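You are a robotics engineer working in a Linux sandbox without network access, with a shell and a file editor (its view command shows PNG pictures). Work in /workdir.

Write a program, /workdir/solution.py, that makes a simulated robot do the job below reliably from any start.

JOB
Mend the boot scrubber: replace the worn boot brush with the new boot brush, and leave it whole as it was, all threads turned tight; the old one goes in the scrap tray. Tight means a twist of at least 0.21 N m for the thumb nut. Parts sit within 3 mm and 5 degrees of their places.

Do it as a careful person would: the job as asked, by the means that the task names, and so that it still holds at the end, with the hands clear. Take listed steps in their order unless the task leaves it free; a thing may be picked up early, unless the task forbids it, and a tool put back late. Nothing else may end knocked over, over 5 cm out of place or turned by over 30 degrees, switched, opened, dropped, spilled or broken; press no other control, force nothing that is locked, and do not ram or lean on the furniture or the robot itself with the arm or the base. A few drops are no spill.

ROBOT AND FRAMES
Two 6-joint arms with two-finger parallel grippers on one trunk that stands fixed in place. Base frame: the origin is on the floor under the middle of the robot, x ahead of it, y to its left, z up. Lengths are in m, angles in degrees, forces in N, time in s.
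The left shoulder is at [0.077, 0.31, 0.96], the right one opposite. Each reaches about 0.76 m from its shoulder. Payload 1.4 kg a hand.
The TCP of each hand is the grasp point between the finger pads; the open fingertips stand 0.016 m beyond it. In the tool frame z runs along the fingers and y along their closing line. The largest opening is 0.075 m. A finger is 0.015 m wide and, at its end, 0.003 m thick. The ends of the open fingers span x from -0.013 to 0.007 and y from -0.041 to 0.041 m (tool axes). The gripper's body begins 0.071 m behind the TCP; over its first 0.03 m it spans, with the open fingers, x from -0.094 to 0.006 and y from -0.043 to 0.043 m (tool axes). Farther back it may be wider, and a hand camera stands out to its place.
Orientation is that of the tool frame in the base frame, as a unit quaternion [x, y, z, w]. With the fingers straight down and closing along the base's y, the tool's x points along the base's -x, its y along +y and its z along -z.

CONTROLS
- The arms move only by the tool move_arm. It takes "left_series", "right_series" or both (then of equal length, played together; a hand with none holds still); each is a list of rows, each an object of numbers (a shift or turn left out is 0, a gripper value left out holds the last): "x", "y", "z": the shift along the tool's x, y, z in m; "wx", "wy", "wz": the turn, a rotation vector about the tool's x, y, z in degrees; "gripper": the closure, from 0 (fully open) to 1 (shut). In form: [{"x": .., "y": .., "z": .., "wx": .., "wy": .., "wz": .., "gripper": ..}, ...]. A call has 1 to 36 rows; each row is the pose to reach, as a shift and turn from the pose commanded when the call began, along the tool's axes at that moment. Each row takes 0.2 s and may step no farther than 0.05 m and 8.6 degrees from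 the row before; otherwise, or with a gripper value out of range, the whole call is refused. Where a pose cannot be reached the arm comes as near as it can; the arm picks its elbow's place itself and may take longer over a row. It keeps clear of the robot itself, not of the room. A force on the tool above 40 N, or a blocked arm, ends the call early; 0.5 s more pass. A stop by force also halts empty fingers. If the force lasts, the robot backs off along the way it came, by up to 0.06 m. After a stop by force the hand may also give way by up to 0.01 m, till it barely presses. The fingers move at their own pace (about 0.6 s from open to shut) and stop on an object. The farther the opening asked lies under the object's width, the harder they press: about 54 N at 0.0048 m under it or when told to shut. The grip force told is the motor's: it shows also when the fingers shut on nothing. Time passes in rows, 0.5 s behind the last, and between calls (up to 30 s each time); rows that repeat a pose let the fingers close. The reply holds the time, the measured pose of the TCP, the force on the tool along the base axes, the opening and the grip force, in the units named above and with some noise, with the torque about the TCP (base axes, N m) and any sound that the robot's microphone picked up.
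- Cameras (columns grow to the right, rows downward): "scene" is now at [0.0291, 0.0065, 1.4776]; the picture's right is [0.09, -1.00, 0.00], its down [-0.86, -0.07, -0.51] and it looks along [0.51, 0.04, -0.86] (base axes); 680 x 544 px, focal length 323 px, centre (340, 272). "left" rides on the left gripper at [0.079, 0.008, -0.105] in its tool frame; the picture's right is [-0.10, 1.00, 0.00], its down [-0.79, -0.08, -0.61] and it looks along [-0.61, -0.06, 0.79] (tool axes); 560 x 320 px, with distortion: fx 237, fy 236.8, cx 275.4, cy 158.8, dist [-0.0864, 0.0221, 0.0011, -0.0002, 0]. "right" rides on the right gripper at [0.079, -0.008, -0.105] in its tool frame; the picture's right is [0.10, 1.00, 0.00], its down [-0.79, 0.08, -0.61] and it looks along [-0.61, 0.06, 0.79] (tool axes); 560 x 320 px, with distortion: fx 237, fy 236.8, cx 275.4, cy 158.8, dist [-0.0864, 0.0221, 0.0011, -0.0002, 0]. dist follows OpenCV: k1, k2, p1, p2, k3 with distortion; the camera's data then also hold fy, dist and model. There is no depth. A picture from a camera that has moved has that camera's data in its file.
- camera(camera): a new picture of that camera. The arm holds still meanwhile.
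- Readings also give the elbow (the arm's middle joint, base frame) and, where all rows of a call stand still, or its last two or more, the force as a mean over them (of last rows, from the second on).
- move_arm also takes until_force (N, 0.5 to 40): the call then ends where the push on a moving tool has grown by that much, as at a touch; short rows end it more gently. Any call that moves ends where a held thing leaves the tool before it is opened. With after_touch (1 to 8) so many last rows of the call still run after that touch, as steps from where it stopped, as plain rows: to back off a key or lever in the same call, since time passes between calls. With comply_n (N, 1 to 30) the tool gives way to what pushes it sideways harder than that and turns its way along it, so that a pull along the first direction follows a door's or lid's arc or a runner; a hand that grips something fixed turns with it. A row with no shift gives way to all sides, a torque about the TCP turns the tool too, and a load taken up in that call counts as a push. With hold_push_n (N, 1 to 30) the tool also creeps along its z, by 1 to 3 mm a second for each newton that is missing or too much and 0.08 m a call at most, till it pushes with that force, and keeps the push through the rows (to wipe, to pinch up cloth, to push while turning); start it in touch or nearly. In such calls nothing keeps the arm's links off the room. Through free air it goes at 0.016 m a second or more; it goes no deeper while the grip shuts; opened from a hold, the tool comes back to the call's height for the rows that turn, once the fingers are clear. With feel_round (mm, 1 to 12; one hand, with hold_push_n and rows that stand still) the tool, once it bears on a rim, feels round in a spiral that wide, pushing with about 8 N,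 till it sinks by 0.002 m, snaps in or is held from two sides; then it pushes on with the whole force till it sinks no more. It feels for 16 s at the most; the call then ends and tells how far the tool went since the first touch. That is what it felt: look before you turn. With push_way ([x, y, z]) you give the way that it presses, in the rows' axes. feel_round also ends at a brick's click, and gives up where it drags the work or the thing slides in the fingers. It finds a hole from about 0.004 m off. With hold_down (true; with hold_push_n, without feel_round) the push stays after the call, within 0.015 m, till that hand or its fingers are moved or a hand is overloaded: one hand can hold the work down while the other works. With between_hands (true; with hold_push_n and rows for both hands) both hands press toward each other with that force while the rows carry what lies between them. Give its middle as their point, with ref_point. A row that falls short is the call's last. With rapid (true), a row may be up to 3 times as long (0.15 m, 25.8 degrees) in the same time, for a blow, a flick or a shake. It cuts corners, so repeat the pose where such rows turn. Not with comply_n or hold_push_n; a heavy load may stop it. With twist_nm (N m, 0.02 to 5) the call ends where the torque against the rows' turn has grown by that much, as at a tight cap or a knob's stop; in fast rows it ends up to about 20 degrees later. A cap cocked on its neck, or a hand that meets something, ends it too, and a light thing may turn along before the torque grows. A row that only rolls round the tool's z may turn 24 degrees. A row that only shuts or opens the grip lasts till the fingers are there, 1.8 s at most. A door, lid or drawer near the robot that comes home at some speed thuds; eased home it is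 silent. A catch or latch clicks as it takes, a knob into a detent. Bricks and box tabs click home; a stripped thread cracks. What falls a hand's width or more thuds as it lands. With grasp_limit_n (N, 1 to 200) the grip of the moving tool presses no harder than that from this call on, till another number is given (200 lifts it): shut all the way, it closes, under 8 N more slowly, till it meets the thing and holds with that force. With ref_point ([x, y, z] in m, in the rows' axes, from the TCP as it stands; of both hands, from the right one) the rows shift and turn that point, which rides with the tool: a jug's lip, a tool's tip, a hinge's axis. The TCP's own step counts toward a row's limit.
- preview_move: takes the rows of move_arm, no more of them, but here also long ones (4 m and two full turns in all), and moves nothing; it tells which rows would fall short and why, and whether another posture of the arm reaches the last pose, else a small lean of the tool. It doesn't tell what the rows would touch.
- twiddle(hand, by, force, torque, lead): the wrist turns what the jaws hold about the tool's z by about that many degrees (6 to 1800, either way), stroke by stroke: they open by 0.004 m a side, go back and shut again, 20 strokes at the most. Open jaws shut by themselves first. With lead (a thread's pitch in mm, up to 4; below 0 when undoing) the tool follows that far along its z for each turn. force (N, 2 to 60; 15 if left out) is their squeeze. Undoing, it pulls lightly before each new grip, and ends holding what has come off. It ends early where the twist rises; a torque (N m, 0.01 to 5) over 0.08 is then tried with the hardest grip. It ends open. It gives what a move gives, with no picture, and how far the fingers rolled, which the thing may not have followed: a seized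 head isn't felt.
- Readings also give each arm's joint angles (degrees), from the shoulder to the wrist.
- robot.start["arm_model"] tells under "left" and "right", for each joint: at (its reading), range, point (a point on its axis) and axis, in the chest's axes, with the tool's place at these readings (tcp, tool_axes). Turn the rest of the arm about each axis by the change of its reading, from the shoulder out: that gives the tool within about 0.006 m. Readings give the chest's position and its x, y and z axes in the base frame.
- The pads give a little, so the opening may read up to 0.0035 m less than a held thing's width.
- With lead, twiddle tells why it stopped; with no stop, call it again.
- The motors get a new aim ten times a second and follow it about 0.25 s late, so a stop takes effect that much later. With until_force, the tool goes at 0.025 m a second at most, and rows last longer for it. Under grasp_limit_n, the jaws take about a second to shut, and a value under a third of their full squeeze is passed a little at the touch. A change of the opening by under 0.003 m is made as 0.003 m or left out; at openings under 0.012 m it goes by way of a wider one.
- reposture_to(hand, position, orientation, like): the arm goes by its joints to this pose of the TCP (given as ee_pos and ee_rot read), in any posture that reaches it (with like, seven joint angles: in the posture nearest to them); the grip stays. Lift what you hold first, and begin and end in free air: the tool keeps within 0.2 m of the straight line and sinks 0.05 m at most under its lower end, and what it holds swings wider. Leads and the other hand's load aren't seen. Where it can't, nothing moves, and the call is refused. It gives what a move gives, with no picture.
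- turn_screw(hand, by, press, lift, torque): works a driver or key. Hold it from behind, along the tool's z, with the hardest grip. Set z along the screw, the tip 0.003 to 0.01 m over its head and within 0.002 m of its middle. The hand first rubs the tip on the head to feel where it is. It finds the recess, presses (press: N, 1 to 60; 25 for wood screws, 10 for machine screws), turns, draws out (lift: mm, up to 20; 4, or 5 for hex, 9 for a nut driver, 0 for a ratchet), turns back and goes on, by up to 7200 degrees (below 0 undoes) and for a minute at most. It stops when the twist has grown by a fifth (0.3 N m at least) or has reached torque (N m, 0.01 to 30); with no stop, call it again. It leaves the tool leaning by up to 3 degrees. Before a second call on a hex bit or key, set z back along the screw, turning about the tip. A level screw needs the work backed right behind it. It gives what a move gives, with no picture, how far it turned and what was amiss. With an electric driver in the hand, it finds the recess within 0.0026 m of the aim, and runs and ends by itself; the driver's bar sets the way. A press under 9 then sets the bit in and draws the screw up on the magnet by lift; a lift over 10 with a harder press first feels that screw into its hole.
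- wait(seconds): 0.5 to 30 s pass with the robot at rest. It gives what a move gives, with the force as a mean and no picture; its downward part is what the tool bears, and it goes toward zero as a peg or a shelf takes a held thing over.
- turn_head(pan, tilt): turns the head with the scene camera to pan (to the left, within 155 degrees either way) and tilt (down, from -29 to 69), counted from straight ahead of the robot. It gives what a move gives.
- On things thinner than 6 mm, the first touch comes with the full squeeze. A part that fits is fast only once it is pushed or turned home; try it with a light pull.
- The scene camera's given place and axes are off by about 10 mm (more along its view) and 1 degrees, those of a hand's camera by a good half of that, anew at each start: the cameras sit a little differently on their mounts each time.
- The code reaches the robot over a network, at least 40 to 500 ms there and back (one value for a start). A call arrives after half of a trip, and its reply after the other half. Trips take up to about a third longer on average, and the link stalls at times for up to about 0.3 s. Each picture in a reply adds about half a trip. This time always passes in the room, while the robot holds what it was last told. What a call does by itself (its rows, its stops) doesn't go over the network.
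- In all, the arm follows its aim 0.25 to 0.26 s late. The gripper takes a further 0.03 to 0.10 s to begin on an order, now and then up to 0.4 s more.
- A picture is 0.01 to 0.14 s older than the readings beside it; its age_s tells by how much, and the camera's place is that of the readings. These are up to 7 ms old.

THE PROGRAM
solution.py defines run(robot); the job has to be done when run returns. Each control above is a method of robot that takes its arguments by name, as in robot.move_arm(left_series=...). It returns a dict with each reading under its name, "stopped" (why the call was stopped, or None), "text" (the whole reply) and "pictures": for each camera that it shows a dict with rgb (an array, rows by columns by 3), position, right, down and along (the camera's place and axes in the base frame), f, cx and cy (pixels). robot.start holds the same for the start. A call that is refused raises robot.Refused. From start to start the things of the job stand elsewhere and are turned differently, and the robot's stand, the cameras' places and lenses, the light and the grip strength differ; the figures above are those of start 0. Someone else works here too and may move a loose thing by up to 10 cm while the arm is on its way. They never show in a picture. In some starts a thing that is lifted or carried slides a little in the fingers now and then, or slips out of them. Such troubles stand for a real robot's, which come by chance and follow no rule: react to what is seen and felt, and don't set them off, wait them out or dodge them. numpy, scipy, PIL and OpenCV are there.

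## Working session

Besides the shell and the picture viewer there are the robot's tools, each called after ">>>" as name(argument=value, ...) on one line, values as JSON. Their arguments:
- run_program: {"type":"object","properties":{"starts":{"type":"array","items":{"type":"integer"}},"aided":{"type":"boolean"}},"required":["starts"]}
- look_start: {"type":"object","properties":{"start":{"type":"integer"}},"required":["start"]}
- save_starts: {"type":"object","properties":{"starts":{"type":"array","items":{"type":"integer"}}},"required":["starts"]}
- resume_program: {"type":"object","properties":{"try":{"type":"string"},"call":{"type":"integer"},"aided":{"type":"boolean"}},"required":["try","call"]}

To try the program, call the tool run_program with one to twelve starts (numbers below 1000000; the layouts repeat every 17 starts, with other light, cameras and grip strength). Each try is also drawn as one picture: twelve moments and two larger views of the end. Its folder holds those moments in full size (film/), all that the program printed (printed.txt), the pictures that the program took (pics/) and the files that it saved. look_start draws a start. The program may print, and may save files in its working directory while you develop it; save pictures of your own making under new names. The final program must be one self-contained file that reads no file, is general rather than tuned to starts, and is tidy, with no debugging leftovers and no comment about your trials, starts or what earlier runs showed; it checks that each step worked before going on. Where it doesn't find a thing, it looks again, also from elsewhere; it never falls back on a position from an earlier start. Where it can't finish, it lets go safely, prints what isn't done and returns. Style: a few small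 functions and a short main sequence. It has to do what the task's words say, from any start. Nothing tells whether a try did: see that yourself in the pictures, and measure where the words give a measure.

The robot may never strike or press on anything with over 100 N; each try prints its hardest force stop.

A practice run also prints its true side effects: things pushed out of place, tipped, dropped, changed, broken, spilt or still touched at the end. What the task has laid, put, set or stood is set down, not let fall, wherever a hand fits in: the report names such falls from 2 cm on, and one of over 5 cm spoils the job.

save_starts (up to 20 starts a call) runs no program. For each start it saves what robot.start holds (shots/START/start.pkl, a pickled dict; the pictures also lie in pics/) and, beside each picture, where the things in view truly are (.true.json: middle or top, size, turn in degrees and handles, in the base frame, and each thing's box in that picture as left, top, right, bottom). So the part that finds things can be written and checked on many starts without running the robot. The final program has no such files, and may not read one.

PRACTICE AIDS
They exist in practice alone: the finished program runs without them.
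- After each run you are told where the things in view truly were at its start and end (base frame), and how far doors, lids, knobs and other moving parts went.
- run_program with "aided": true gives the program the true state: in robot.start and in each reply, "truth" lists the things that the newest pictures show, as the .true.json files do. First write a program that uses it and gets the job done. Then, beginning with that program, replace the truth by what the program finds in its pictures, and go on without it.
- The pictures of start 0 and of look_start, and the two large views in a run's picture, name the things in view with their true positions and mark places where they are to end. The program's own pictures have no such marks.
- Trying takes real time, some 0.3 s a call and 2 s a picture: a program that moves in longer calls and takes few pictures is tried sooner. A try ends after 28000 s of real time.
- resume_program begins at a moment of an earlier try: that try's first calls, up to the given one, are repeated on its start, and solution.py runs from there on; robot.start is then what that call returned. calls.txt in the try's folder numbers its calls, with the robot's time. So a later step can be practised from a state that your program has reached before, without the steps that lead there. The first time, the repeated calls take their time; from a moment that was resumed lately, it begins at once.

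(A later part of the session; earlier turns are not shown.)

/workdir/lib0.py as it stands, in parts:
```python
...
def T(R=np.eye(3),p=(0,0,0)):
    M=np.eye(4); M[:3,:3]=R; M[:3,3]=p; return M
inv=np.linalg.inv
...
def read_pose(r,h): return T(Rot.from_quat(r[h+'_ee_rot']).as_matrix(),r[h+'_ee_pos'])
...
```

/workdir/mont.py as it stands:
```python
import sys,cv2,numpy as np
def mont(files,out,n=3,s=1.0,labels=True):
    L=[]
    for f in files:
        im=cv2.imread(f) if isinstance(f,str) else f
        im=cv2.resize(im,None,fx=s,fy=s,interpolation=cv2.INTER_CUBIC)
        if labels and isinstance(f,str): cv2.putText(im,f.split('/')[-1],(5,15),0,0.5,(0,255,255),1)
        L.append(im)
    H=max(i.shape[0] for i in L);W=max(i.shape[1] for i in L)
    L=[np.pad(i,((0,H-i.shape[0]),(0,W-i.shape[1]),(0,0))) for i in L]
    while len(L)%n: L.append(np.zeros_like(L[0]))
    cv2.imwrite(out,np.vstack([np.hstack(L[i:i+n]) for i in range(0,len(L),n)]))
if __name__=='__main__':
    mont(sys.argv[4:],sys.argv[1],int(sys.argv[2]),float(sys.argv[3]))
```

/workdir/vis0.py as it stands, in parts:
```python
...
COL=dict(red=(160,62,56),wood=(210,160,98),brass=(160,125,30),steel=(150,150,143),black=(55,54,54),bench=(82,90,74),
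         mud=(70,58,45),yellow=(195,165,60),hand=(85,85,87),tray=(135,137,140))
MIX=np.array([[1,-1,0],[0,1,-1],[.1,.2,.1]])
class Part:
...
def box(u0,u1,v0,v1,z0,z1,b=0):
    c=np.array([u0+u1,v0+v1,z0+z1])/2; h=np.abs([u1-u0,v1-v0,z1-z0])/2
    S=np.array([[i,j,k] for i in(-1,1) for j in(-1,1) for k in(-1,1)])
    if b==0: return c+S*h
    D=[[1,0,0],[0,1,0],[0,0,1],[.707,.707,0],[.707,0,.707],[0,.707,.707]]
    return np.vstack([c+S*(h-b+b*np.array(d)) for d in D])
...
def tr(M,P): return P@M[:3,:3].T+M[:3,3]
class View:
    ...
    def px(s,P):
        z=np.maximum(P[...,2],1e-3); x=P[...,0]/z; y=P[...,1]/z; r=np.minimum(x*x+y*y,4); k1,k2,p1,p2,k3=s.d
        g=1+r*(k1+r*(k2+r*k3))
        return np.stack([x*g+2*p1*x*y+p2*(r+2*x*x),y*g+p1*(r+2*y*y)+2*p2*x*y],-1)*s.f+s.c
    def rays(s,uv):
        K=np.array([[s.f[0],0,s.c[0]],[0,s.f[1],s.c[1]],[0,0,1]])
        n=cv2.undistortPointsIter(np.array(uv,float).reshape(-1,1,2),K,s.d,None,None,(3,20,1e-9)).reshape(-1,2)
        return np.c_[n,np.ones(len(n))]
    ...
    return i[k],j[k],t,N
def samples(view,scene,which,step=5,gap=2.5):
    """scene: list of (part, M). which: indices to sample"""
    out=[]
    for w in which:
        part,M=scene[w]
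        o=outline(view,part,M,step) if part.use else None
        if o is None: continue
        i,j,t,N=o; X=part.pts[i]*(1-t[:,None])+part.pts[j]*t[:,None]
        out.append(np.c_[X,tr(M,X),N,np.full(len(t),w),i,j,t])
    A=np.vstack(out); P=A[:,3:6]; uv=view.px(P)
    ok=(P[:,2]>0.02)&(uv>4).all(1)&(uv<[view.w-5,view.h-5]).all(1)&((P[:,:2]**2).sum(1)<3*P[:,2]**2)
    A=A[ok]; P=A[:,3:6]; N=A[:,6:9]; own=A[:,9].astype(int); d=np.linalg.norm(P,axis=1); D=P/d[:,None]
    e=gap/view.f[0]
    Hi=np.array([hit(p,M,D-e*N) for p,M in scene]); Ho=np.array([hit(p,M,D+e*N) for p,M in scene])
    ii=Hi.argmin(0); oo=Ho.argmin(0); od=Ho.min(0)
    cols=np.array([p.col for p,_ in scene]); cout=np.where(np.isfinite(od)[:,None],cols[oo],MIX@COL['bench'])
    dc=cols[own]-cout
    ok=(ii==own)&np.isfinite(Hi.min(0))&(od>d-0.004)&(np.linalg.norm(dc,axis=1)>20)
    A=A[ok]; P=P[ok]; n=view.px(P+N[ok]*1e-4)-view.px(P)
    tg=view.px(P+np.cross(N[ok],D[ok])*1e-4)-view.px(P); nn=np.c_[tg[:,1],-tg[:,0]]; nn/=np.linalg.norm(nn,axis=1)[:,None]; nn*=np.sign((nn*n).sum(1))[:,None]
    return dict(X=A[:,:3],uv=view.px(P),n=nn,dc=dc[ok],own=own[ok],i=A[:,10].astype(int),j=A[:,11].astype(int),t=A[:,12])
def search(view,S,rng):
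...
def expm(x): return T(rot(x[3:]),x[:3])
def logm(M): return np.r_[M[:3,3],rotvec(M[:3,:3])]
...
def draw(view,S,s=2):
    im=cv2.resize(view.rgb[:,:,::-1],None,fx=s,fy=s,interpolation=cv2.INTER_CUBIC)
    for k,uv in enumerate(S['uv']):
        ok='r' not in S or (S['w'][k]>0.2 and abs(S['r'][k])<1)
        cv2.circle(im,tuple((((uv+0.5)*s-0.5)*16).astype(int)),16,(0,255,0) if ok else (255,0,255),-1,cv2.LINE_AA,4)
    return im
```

View /workdir/tmp/m.png

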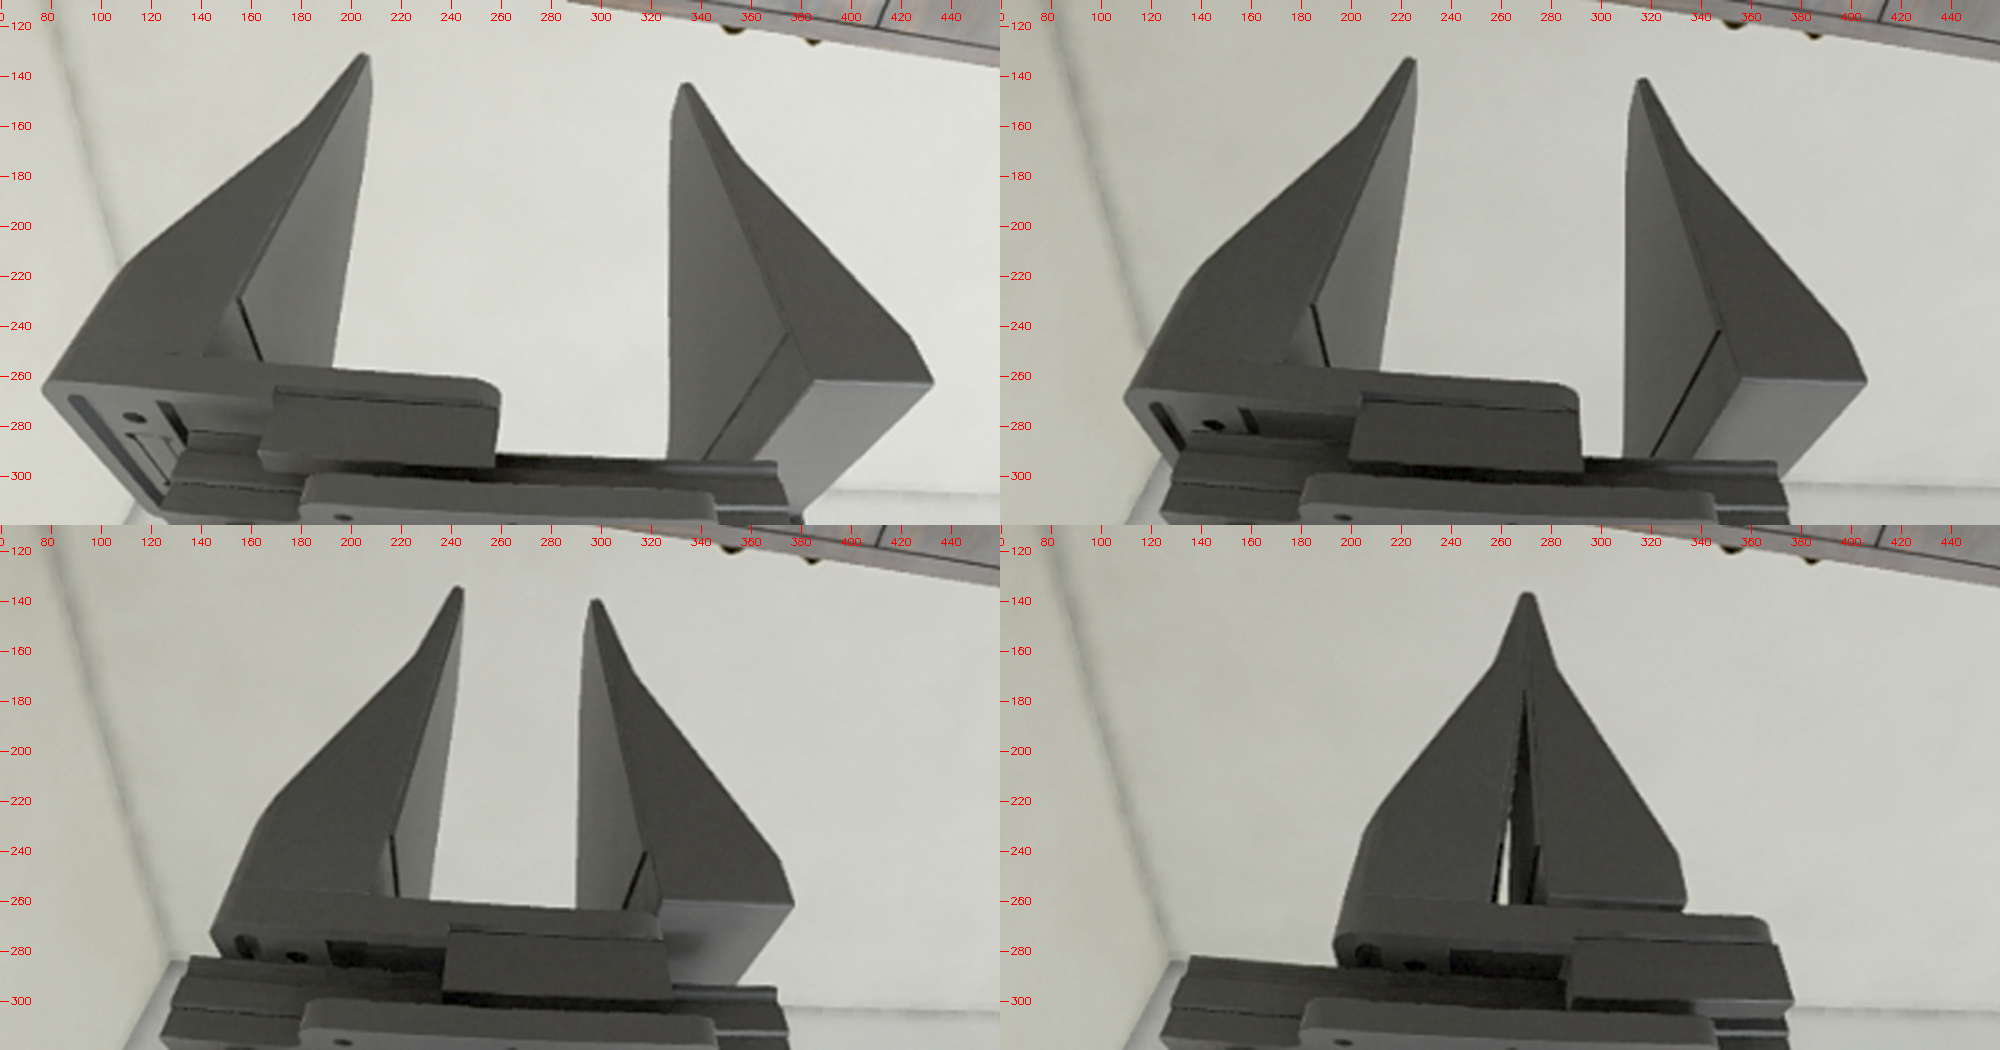

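```bash
cd /workdir; cat > t4.py <<'EOF'
from vis0 import *
from scipy.optimize import least_squares
np.set_printoptions(linewidth=200,suppress=True,precision=1)
D=pickle.load(open('runs/004_start10/log.pkl','rb'))
E=[e for e in D['log'] if e['h']=='right'][:4]
v=View(E[0]['pic']); X=inv(read_pose(E[0]['r'],'right'))@v.pose; print(np.round(X,4).tolist())
X=X@expm(np.array([3.7,-2,-3,0,0,0])*1e-3)
W=[e['r']['right_gripper_width'] for e in E]
off=[(0,0),(1000,0),(0,525),(1000,525)]
pts={'A tipo':[(361,53),(1407,58),(456,587),(1523,593)],'A tipi':[(369,55),(1415,60),(463,589),(1528,592)],
'A kink':[(301,122),(1357,127),(416,654),(1497,660)],'A sh':[(128,258),(1200,265),(275,797),(1380,805)],'A corner':[(42,387),(1123,396),(210,932),(1333,943)],
'A slide':[(485,379),(1568,384),(650,910),(1760,915)],'A slide2':[(495,466),(1583,471),(672,998),(1793,1002)],'A pad':[(239,297),(1312,305),(393,835)],'A fartop':[(372,90),(1417,95),(464,625)],'A farbot':[(333,366),(1380,368),(430,897)],
'B tipo':[(692,84),(1648,79),(601,599),(1533,593)],'B tipi':[(681,84),(1638,79),(592,599)],'B fartop':[(672,115),(1629,115),(583,640)],'B farbot':[(668,458),(1623,455)],
'B kink':[(742,160),(1688,152),(636,675),(1557,668)],'B sh':[(910,335),(1848,335),(779,857),(1678,855)],'B corner':[(934,381),(1867,380),(794,905),(1687,900)],'B pad':[(789,335),(1720,331),(646,851)],'B in':[(813,380),(1742,378),(662,901)],'B low':[(805,500),(1783,473)]}
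for k,L in pts.items():
    s=-1 if k[0]=='A' else 1
    uv=(np.array(L)-off[:len(L)])/2.5+[59.5,109.5]
    f=lambda p:(v.px(tr(inv(X),np.array([p+[0,s*w/2,0] for w in W[:len(L)]])))-uv).ravel()
    r=least_squares(f,np.array([0,0,-0.02])); print(k,r.x*1000,np.abs(r.fun).max().round(1))
for uv,o in(((497,453),0),((777,461),0),((1190,956),3)):
    d=X[:3,:3]@v.rays([(np.array(uv)-off[o])/2.5+[59.5,109.5]])[0]
    print([ (X[:3,3]+d*(z-X[2,3])/d[2])*1000 for z in(-0.07,-0.075,-0.08)])
EOF
python3 t4.py
```

```text
[[0.0979, -0.7884, -0.6073, 0.0796], [0.9952, 0.0776, 0.0598, -0.008], [-0.0, -0.6103, 0.7922, -0.1046], [0.0, 0.0, 0.0, 1.0]]
A tipo [ 9.8 -1.5 11. ] 0.5
A tipi [ 8.2 -0.2 13.3] 0.5
A kink [ 11.5  -6.  -17.2] 0.6
A sh [ 10.7 -21.2 -51.6] 0.7
A corner [  7.5 -23.7 -70.6] 1.4
A slide [  9.5  32.8 -65.5] 0.8
A slide2 [  7.9  34.6 -76.1] 1.3
A pad [  8.5  -3.7 -55.2] 0.4
A fartop [-1.2  0.2 11.9] 0.6
A farbot [-46.5  -2.4 -34. ] 0.3
B tipo [10.5  1.2  9.4] 0.8
B tipi [ 6.   0.7 16.1] 0.5
B fartop [-2.2 -0.5 12. ] 1.4
B farbot [-59.2   2.6 -45.9] 0.4
B kink [  9.9   6.2 -16.2] 1.0
B sh [  9.1  23.4 -56. ] 1.0
B corner [  9.3  23.2 -63.6] 0.9
B pad [  8.2   3.5 -55.5] 0.6
B in [  7.9   4.9 -62.9] 0.3
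B low [-198.1  109.8   -0.1] 5.4
[array([ -2.5,  -2.2, -70. ]), array([  9.5,  -2.5, -75. ]), array([ 21.5,  -2.9, -80. ])]
[array([ -2.6,  38.6, -70. ]), array([  9.4,  32.6, -75. ]), array([ 21.4,  26.5, -80. ])]
[array([ -2.1, -44.7, -70. ]), array([  9.9, -39.1, -75. ]), array([ 21.8, -33.5, -80. ])]
```

```bash
cd /workdir; python3 - <<'EOF'
import re
s=open('vis0.py').read()
s=s.replace("def samples(view,scene,which,step=5,gap=2.5):","def samples(view,scene,which,step=5,gap=2.5,back='bench'):").replace("MIX@COL['bench']","MIX@COL[back]").replace("tray=(135,137,140))","tray=(135,137,140),wall=(190,190,185))")
open('vis0.py','w').write(s)
EOF
cat > t5.py <<'EOF'
from vis0 import *
from mont import mont
np.set_printoptions(linewidth=200,suppress=True,precision=1)
par=dict(xf=7.,zt=16,yt=1.2,yi=0.,xt=-1,zb=13,xb=-4,yk=6,zk=-16.5,xk=-32,yik=1.3,ysa=21.5,zsa=-52,yca=23.7,zca=-70,ysb=23.3,zsb=-56,ycb=23.3,zcb=-63.6,xm=-62,zm=-48,yim=3,zs=-65.5,ys=34,zr=-72,yr=37,xr=1,xs=7)
def pts(p,w,side):
    g=type('P',(),p); L=[]
    kink=[(g.xf,g.yk,g.zk),(g.xf,g.yik,g.zk),(g.xk,g.yik,g.zk),(g.xk,g.yk-2,g.zk)]
    tip=[(g.xf,g.yi,g.zt),(g.xf,g.yt,g.zt),(g.xt,g.yi,g.zt),(g.xt,g.yt,g.zt),(g.xb,g.yi,g.zb)]+kink
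    for s,(ys,zs,yc,zc) in((-1,(g.ysa,g.zsa,g.yca,g.zca)),(1,(g.ysb,g.zsb,g.ycb,g.zcb))):
        root=kink+[(g.xf,ys,zs),(g.xf,yc,zc),(g.xf,5,zc),(g.xm,g.yim,g.zm),(-80,5,zc),(-80,yc,zc)]
        for P in(tip,root): L.append((np.array(P)+[0,w*500,0])*[1,s*side,1]/1000)
    L.append((box(g.xs-10,g.xs,-20,g.ys,-76,g.zs)-[0,w*500,0])*[1,side,1]/1000)
    L.append(box(-90,g.xr,-g.yr-3,g.yr+3,-100,g.zr)/1000)
    return L
cams=[]
for st in(10,3,7,14):
    D=pickle.load(open(f'runs/004_start{st}/log.pkl','rb'))
    for h in('left','right'):
        E=[e for e in D['log'] if e['h']==h]; V=[View(e['pic']) for e in E]
        X0=inv(read_pose(E[0]['r'],h))@V[0].pose
        cams.append(dict(st=st,h=h,V=V,W=[e['r'][h+'_gripper_width'] for e in E],M0=inv(X0),M=inv(X0),side=1 if h=='right' else -1))
free=[k for k in par if k not in('zk',)]; par0=dict(par)
for outer,rng in enumerate([20,16,12,8,6,5,4,4,3,3,3,3,3]):
    n=len(free); N=n+6*len(cams); H=np.zeros((N,N)); g=np.zeros(N); ims=[]; rs=[]
    sp=np.array([0.01 if outer<4 else 3.]*n); H[:n,:n]=np.diag(1/sp**2); g[:n]=np.array([par[k]-par0[k] for k in free])/sp**2
    for ci,c in enumerate(cams):
        I=np.r_[np.arange(n),n+6*ci+np.arange(6)]; Wp=1/np.array([.003]*2+[.005]+[.006]*3)**2
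        H[I[n:],I[n:]]+=Wp; g[I[n:]]+=Wp*logm(c['M']@inv(c['M0']))
        for k,(v,w) in enumerate(zip(c['V'],c['W'])):
            L=pts(par,w,c['side']); P=[Part(a,'hand') for a in L]; M=c['M']
            S=samples(v,[(p,M) for p in P],range(5),4,back='wall',gap=1.0); off,wt=search(v,S,rng); r=-off
            Pc=tr(M,S['X']); u0=v.px(Pc)
            Jp=np.stack([((v.px(tr(expm(1e-5*e),Pc))-u0)*S['n']).sum(1)*1e5 for e in np.eye(6)],1); Jm=[]
            for f in free:
                L2=pts({**par,f:par[f]+.01},w,c['side']); dL=[a-b for a,b in zip(L2,L)]
                dX=np.array([dL[o][i]*(1-t)+dL[o][j]*t for o,i,j,t in zip(S['own'],S['i'],S['j'],S['t'])])
                Jm.append(((v.px(tr(M,S['X']+dX))-u0)*S['n']).sum(1)*100)
            J=np.c_[np.array(Jm).T,Jp]; ww=wt/(1+(r/max(rng/4,.7))**2)/4
            H[np.ix_(I,I)]+=J.T@(J*ww[:,None]); g[I]+=J.T@(ww*r); rs+=list(r[wt>.5])
            S.update(r=r,w=wt)
            if k in(0,) : ims.append(draw(v,S,1.6)[150:,100:-100])
    d=-np.linalg.solve(H,g)
    for k,x in zip(free,d): par[k]+=x
    for ci,c in enumerate(cams): c['M']=expm(d[n+6*ci:n+6*ci+6])@c['M']
    print(outer,np.median(np.abs(rs)).round(2),np.mean(np.abs(rs)<1).round(2))
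print({k:round(float(x),1) for k,x in par.items()})
for c in cams:
    e=logm(c['M0']@inv(c['M'])); print(c['st'],c['h'],e[:3]*1000,np.degrees(e[3:]),'in tool',(inv(c['M'])[:3,3]-inv(c['M0'])[:3,3])*1000)
mont(ims,'tmp/m.png',2)
EOF
time python3 t5.py
```

```text
0 6.09 0.08
1 1.41 0.38
2 0.98 0.51
3 0.78 0.6
4 0.74 0.63
5 0.4 0.84
6 0.36 0.9
7 0.35 0.9
8 0.34 0.91
9 0.33 0.91
10 0.32 0.92
11 0.31 0.92
12 0.31 0.92
{'xf': 6.9, 'zt': 9.5, 'yt': 1.9, 'yi': -0.1, 'xt': -1.0, 'zb': 12.0, 'xb': -6.0, 'yk': 6.4, 'zk': -16.5, 'xk': -29.1, 'yik': 0.5, 'ysa': 22.3, 'zsa': -54.4, 'yca': 22.9, 'zca': -73.6, 'ysb': 23.7, 'zsb': -57.6, 'ycb': 24.1, 'zcb': -65.6, 'xm': -59.6, 'zm': -50.1, 'yim': 2.8, 'zs': -66.9, 'ys': 35.0, 'zr': -72.0, 'yr': 37.0, 'xr': 1.0, 'xs': 5.8}
10 left [ 3.9  6.9 -8.3] [ 0.1  0.9 -0.1] in tool [ -0.8   3.9 -10.8]
10 right [ 3.7  0.8 -3.2] [-0.3 -0.  -0.3] in tool [ 1.7  3.6 -3. ]
3 left [-6.5 -5.1  5.4] [-0.2  0.3 -0.5] in tool [ 1.3 -6.4  7.4]
3 right [  1.    1.9 -14.8] [-0.3  0.2  0.3] in tool [  7.6   0.2 -12.8]
7 left [ 1.1  3.4 -4.4] [ 0.4  0.4 -0.3] in tool [-0.1  1.1 -5.5]
7 right [-0.   2.6 -8.4] [-0.2  0.   0.2] in tool [ 3.1 -0.3 -8.3]
14 left [-9.8  0.3 -2.4] [-0.2  0.   0.2] in tool [ 2.1 -9.7 -2.1]
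14 right [-1.6  3.6  3.2] [-0.4 -0.6 -0.1] in tool [-4.9 -1.2  0.3]
real	0m14.649s
user	0m14.514s
sys	0m0.347s
```

View /workdir/tmp/m.png

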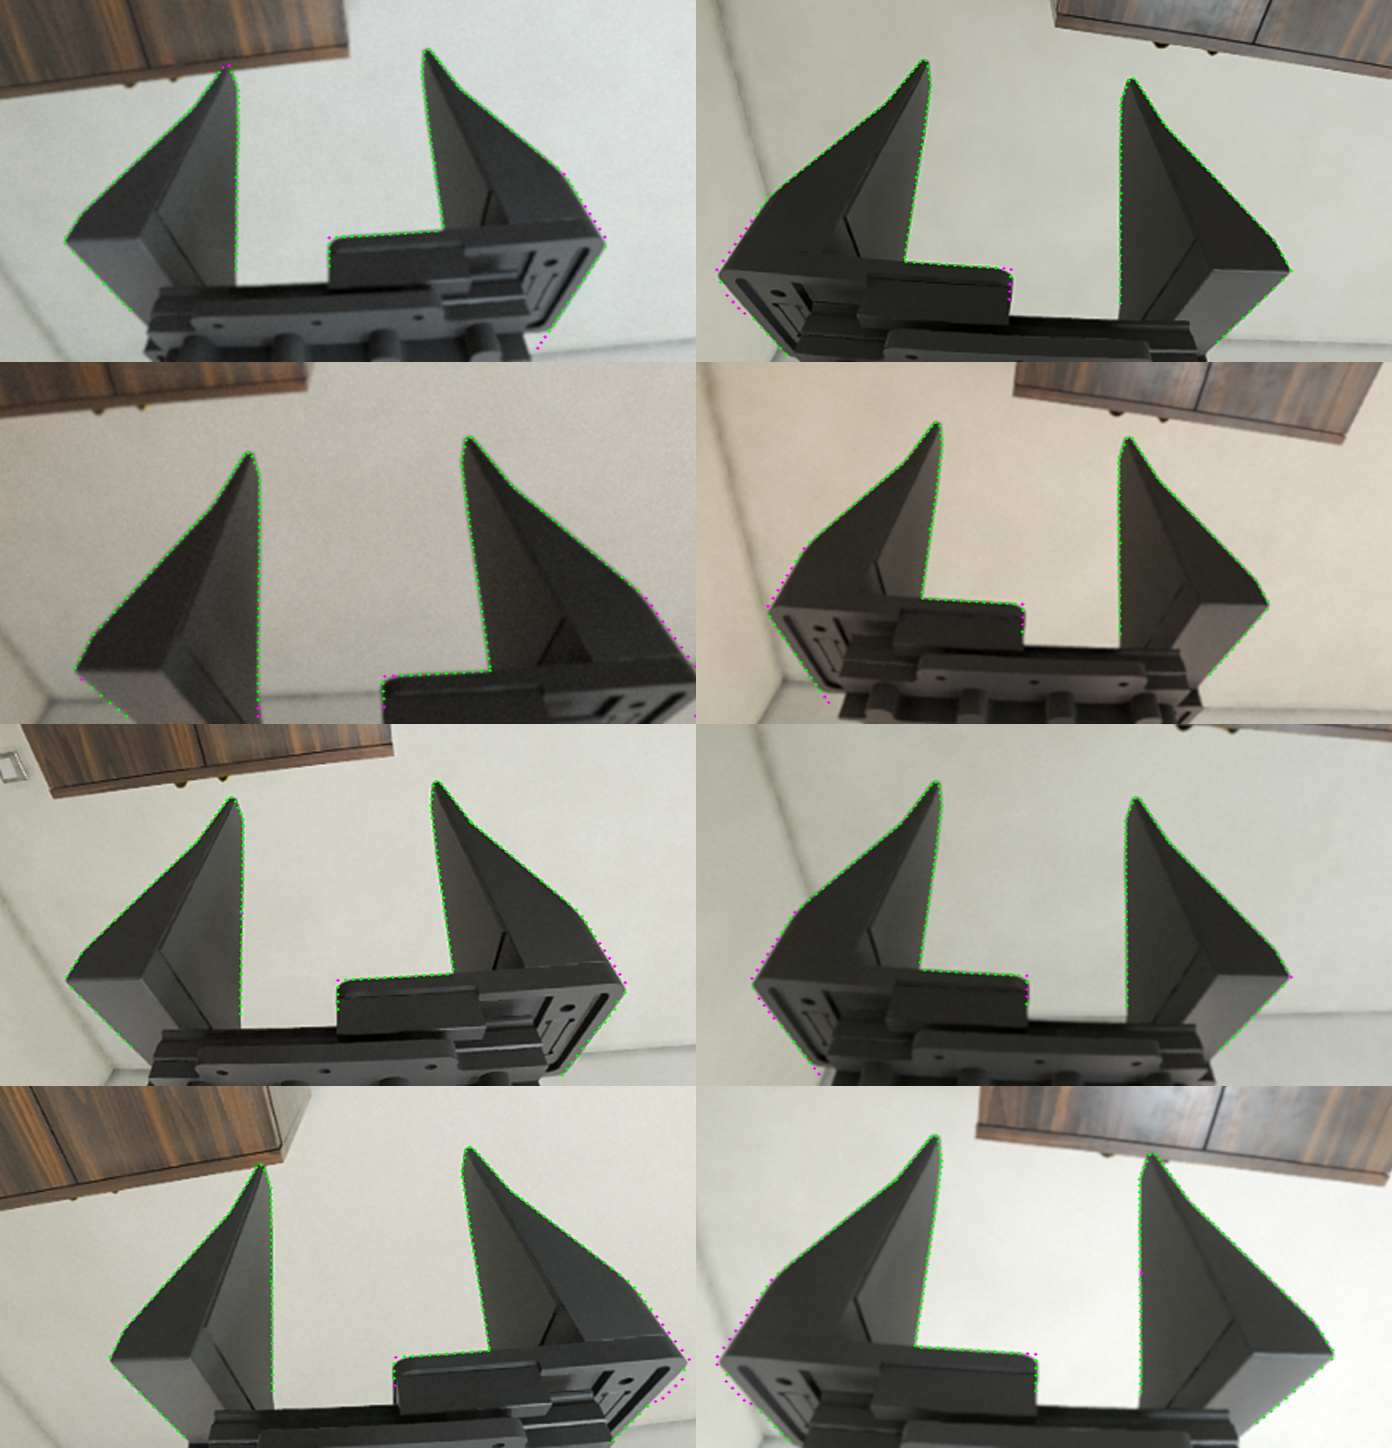

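```bash
cd /workdir; sed -i "s/xs=7)/xs=7,xca=6,xcb=7,xsa=7)/; s/for s,(ys,zs,yc,zc) in((-1,(g.ysa,g.zsa,g.yca,g.zca)),(1,(g.ysb,g.zsb,g.ycb,g.zcb)))/for s,(ys,zs,yc,zc,xc) in((-1,(g.ysa,g.zsa,g.yca,g.zca,g.xca)),(1,(g.ysb,g.zsb,g.ycb,g.zcb,g.xf)))/; s/(g.xf,yc,zc),(g.xf,5,zc)/(xc,yc,zc),(xc,5,zc)/" t5.py; python3 - <<'EOF'
s=open('/workdir/t5.py').read()
s=s.replace("cams=[]","par.update({'xf': 7.4, 'zt': 13.5, 'yt': 1.9, 'yi': -0.1, 'xt': -1.0, 'zb': 15.7, 'xb': -5.5, 'yk': 6.4, 'zk': -12.8, 'xk': -28.6, 'yik': 0.5, 'ysa': 22.3, 'zsa': -50.7, 'yca': 22.9, 'zca': -69.9, 'ysb': 23.7, 'zsb': -53.9, 'ycb': 24.1, 'zcb': -61.9, 'xm': -59.1, 'zm': -46.4, 'yim': 2.8, 'zs': -63.2, 'ys': 35.0, 'zr': -68.3, 'xs': 6.3})\ncams=[]").replace("not in('zk',)","not in('zk','xf','xcb','xsa')").replace("[20,16,12,8,6,5,4,4,3,3,3,3,3]","[20,16,12,8,6,5,4,4,3,3,3,3,3,3,3,3,3,3,3,3]")
open('/workdir/t5.py','w').write(s)
EOF
python3 t5.py | tail -10
```

```text
19 0.32 0.93
{'xf': 7.4, 'zt': 11.7, 'yt': 1.9, 'yi': -0.1, 'xt': -1.0, 'zb': 15.2, 'xb': -5.3, 'yk': 5.9, 'zk': -12.8, 'xk': -27.5, 'yik': 0.3, 'ysa': 22.2, 'zsa': -52.4, 'yca': 24.1, 'zca': -70.1, 'ysb': 23.4, 'zsb': -55.5, 'ycb': 23.8, 'zcb': -63.2, 'xm': -58.3, 'zm': -47.1, 'yim': 2.7, 'zs': -64.2, 'ys': 34.8, 'zr': -68.3, 'yr': 37.0, 'xr': 1.0, 'xs': 5.9, 'xca': 4.5, 'xcb': 7.0, 'xsa': 7.0}
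10 left [ 4.3  5.3 -6.4] [0.2 0.8 0. ] in tool [-0.7  4.2 -8.3]
10 right [ 3.5 -0.7 -1.3] [-0.1  0.  -0.2] in tool [ 1.7  3.4 -0.6]
3 left [-6.5 -6.6  7.3] [-0.   0.3 -0.5] in tool [ 1.4 -6.4  9.8]
3 right [  0.7   0.2 -12.9] [-0.2  0.3  0.3] in tool [  7.7  -0.  -10.3]
7 left [ 1.4  1.8 -2.5] [ 0.5  0.3 -0.2] in tool [-0.1  1.4 -3. ]
7 right [-0.3  1.  -6.5] [-0.1  0.2  0.1] in tool [ 3.1 -0.6 -5.8]
14 left [-9.7 -1.1 -0.4] [-0.  -0.1  0.2] in tool [ 2.1 -9.5  0.4]
14 right [-1.9  2.   5.1] [-0.2 -0.4 -0.1] in tool [-4.9 -1.4  2.8]
```

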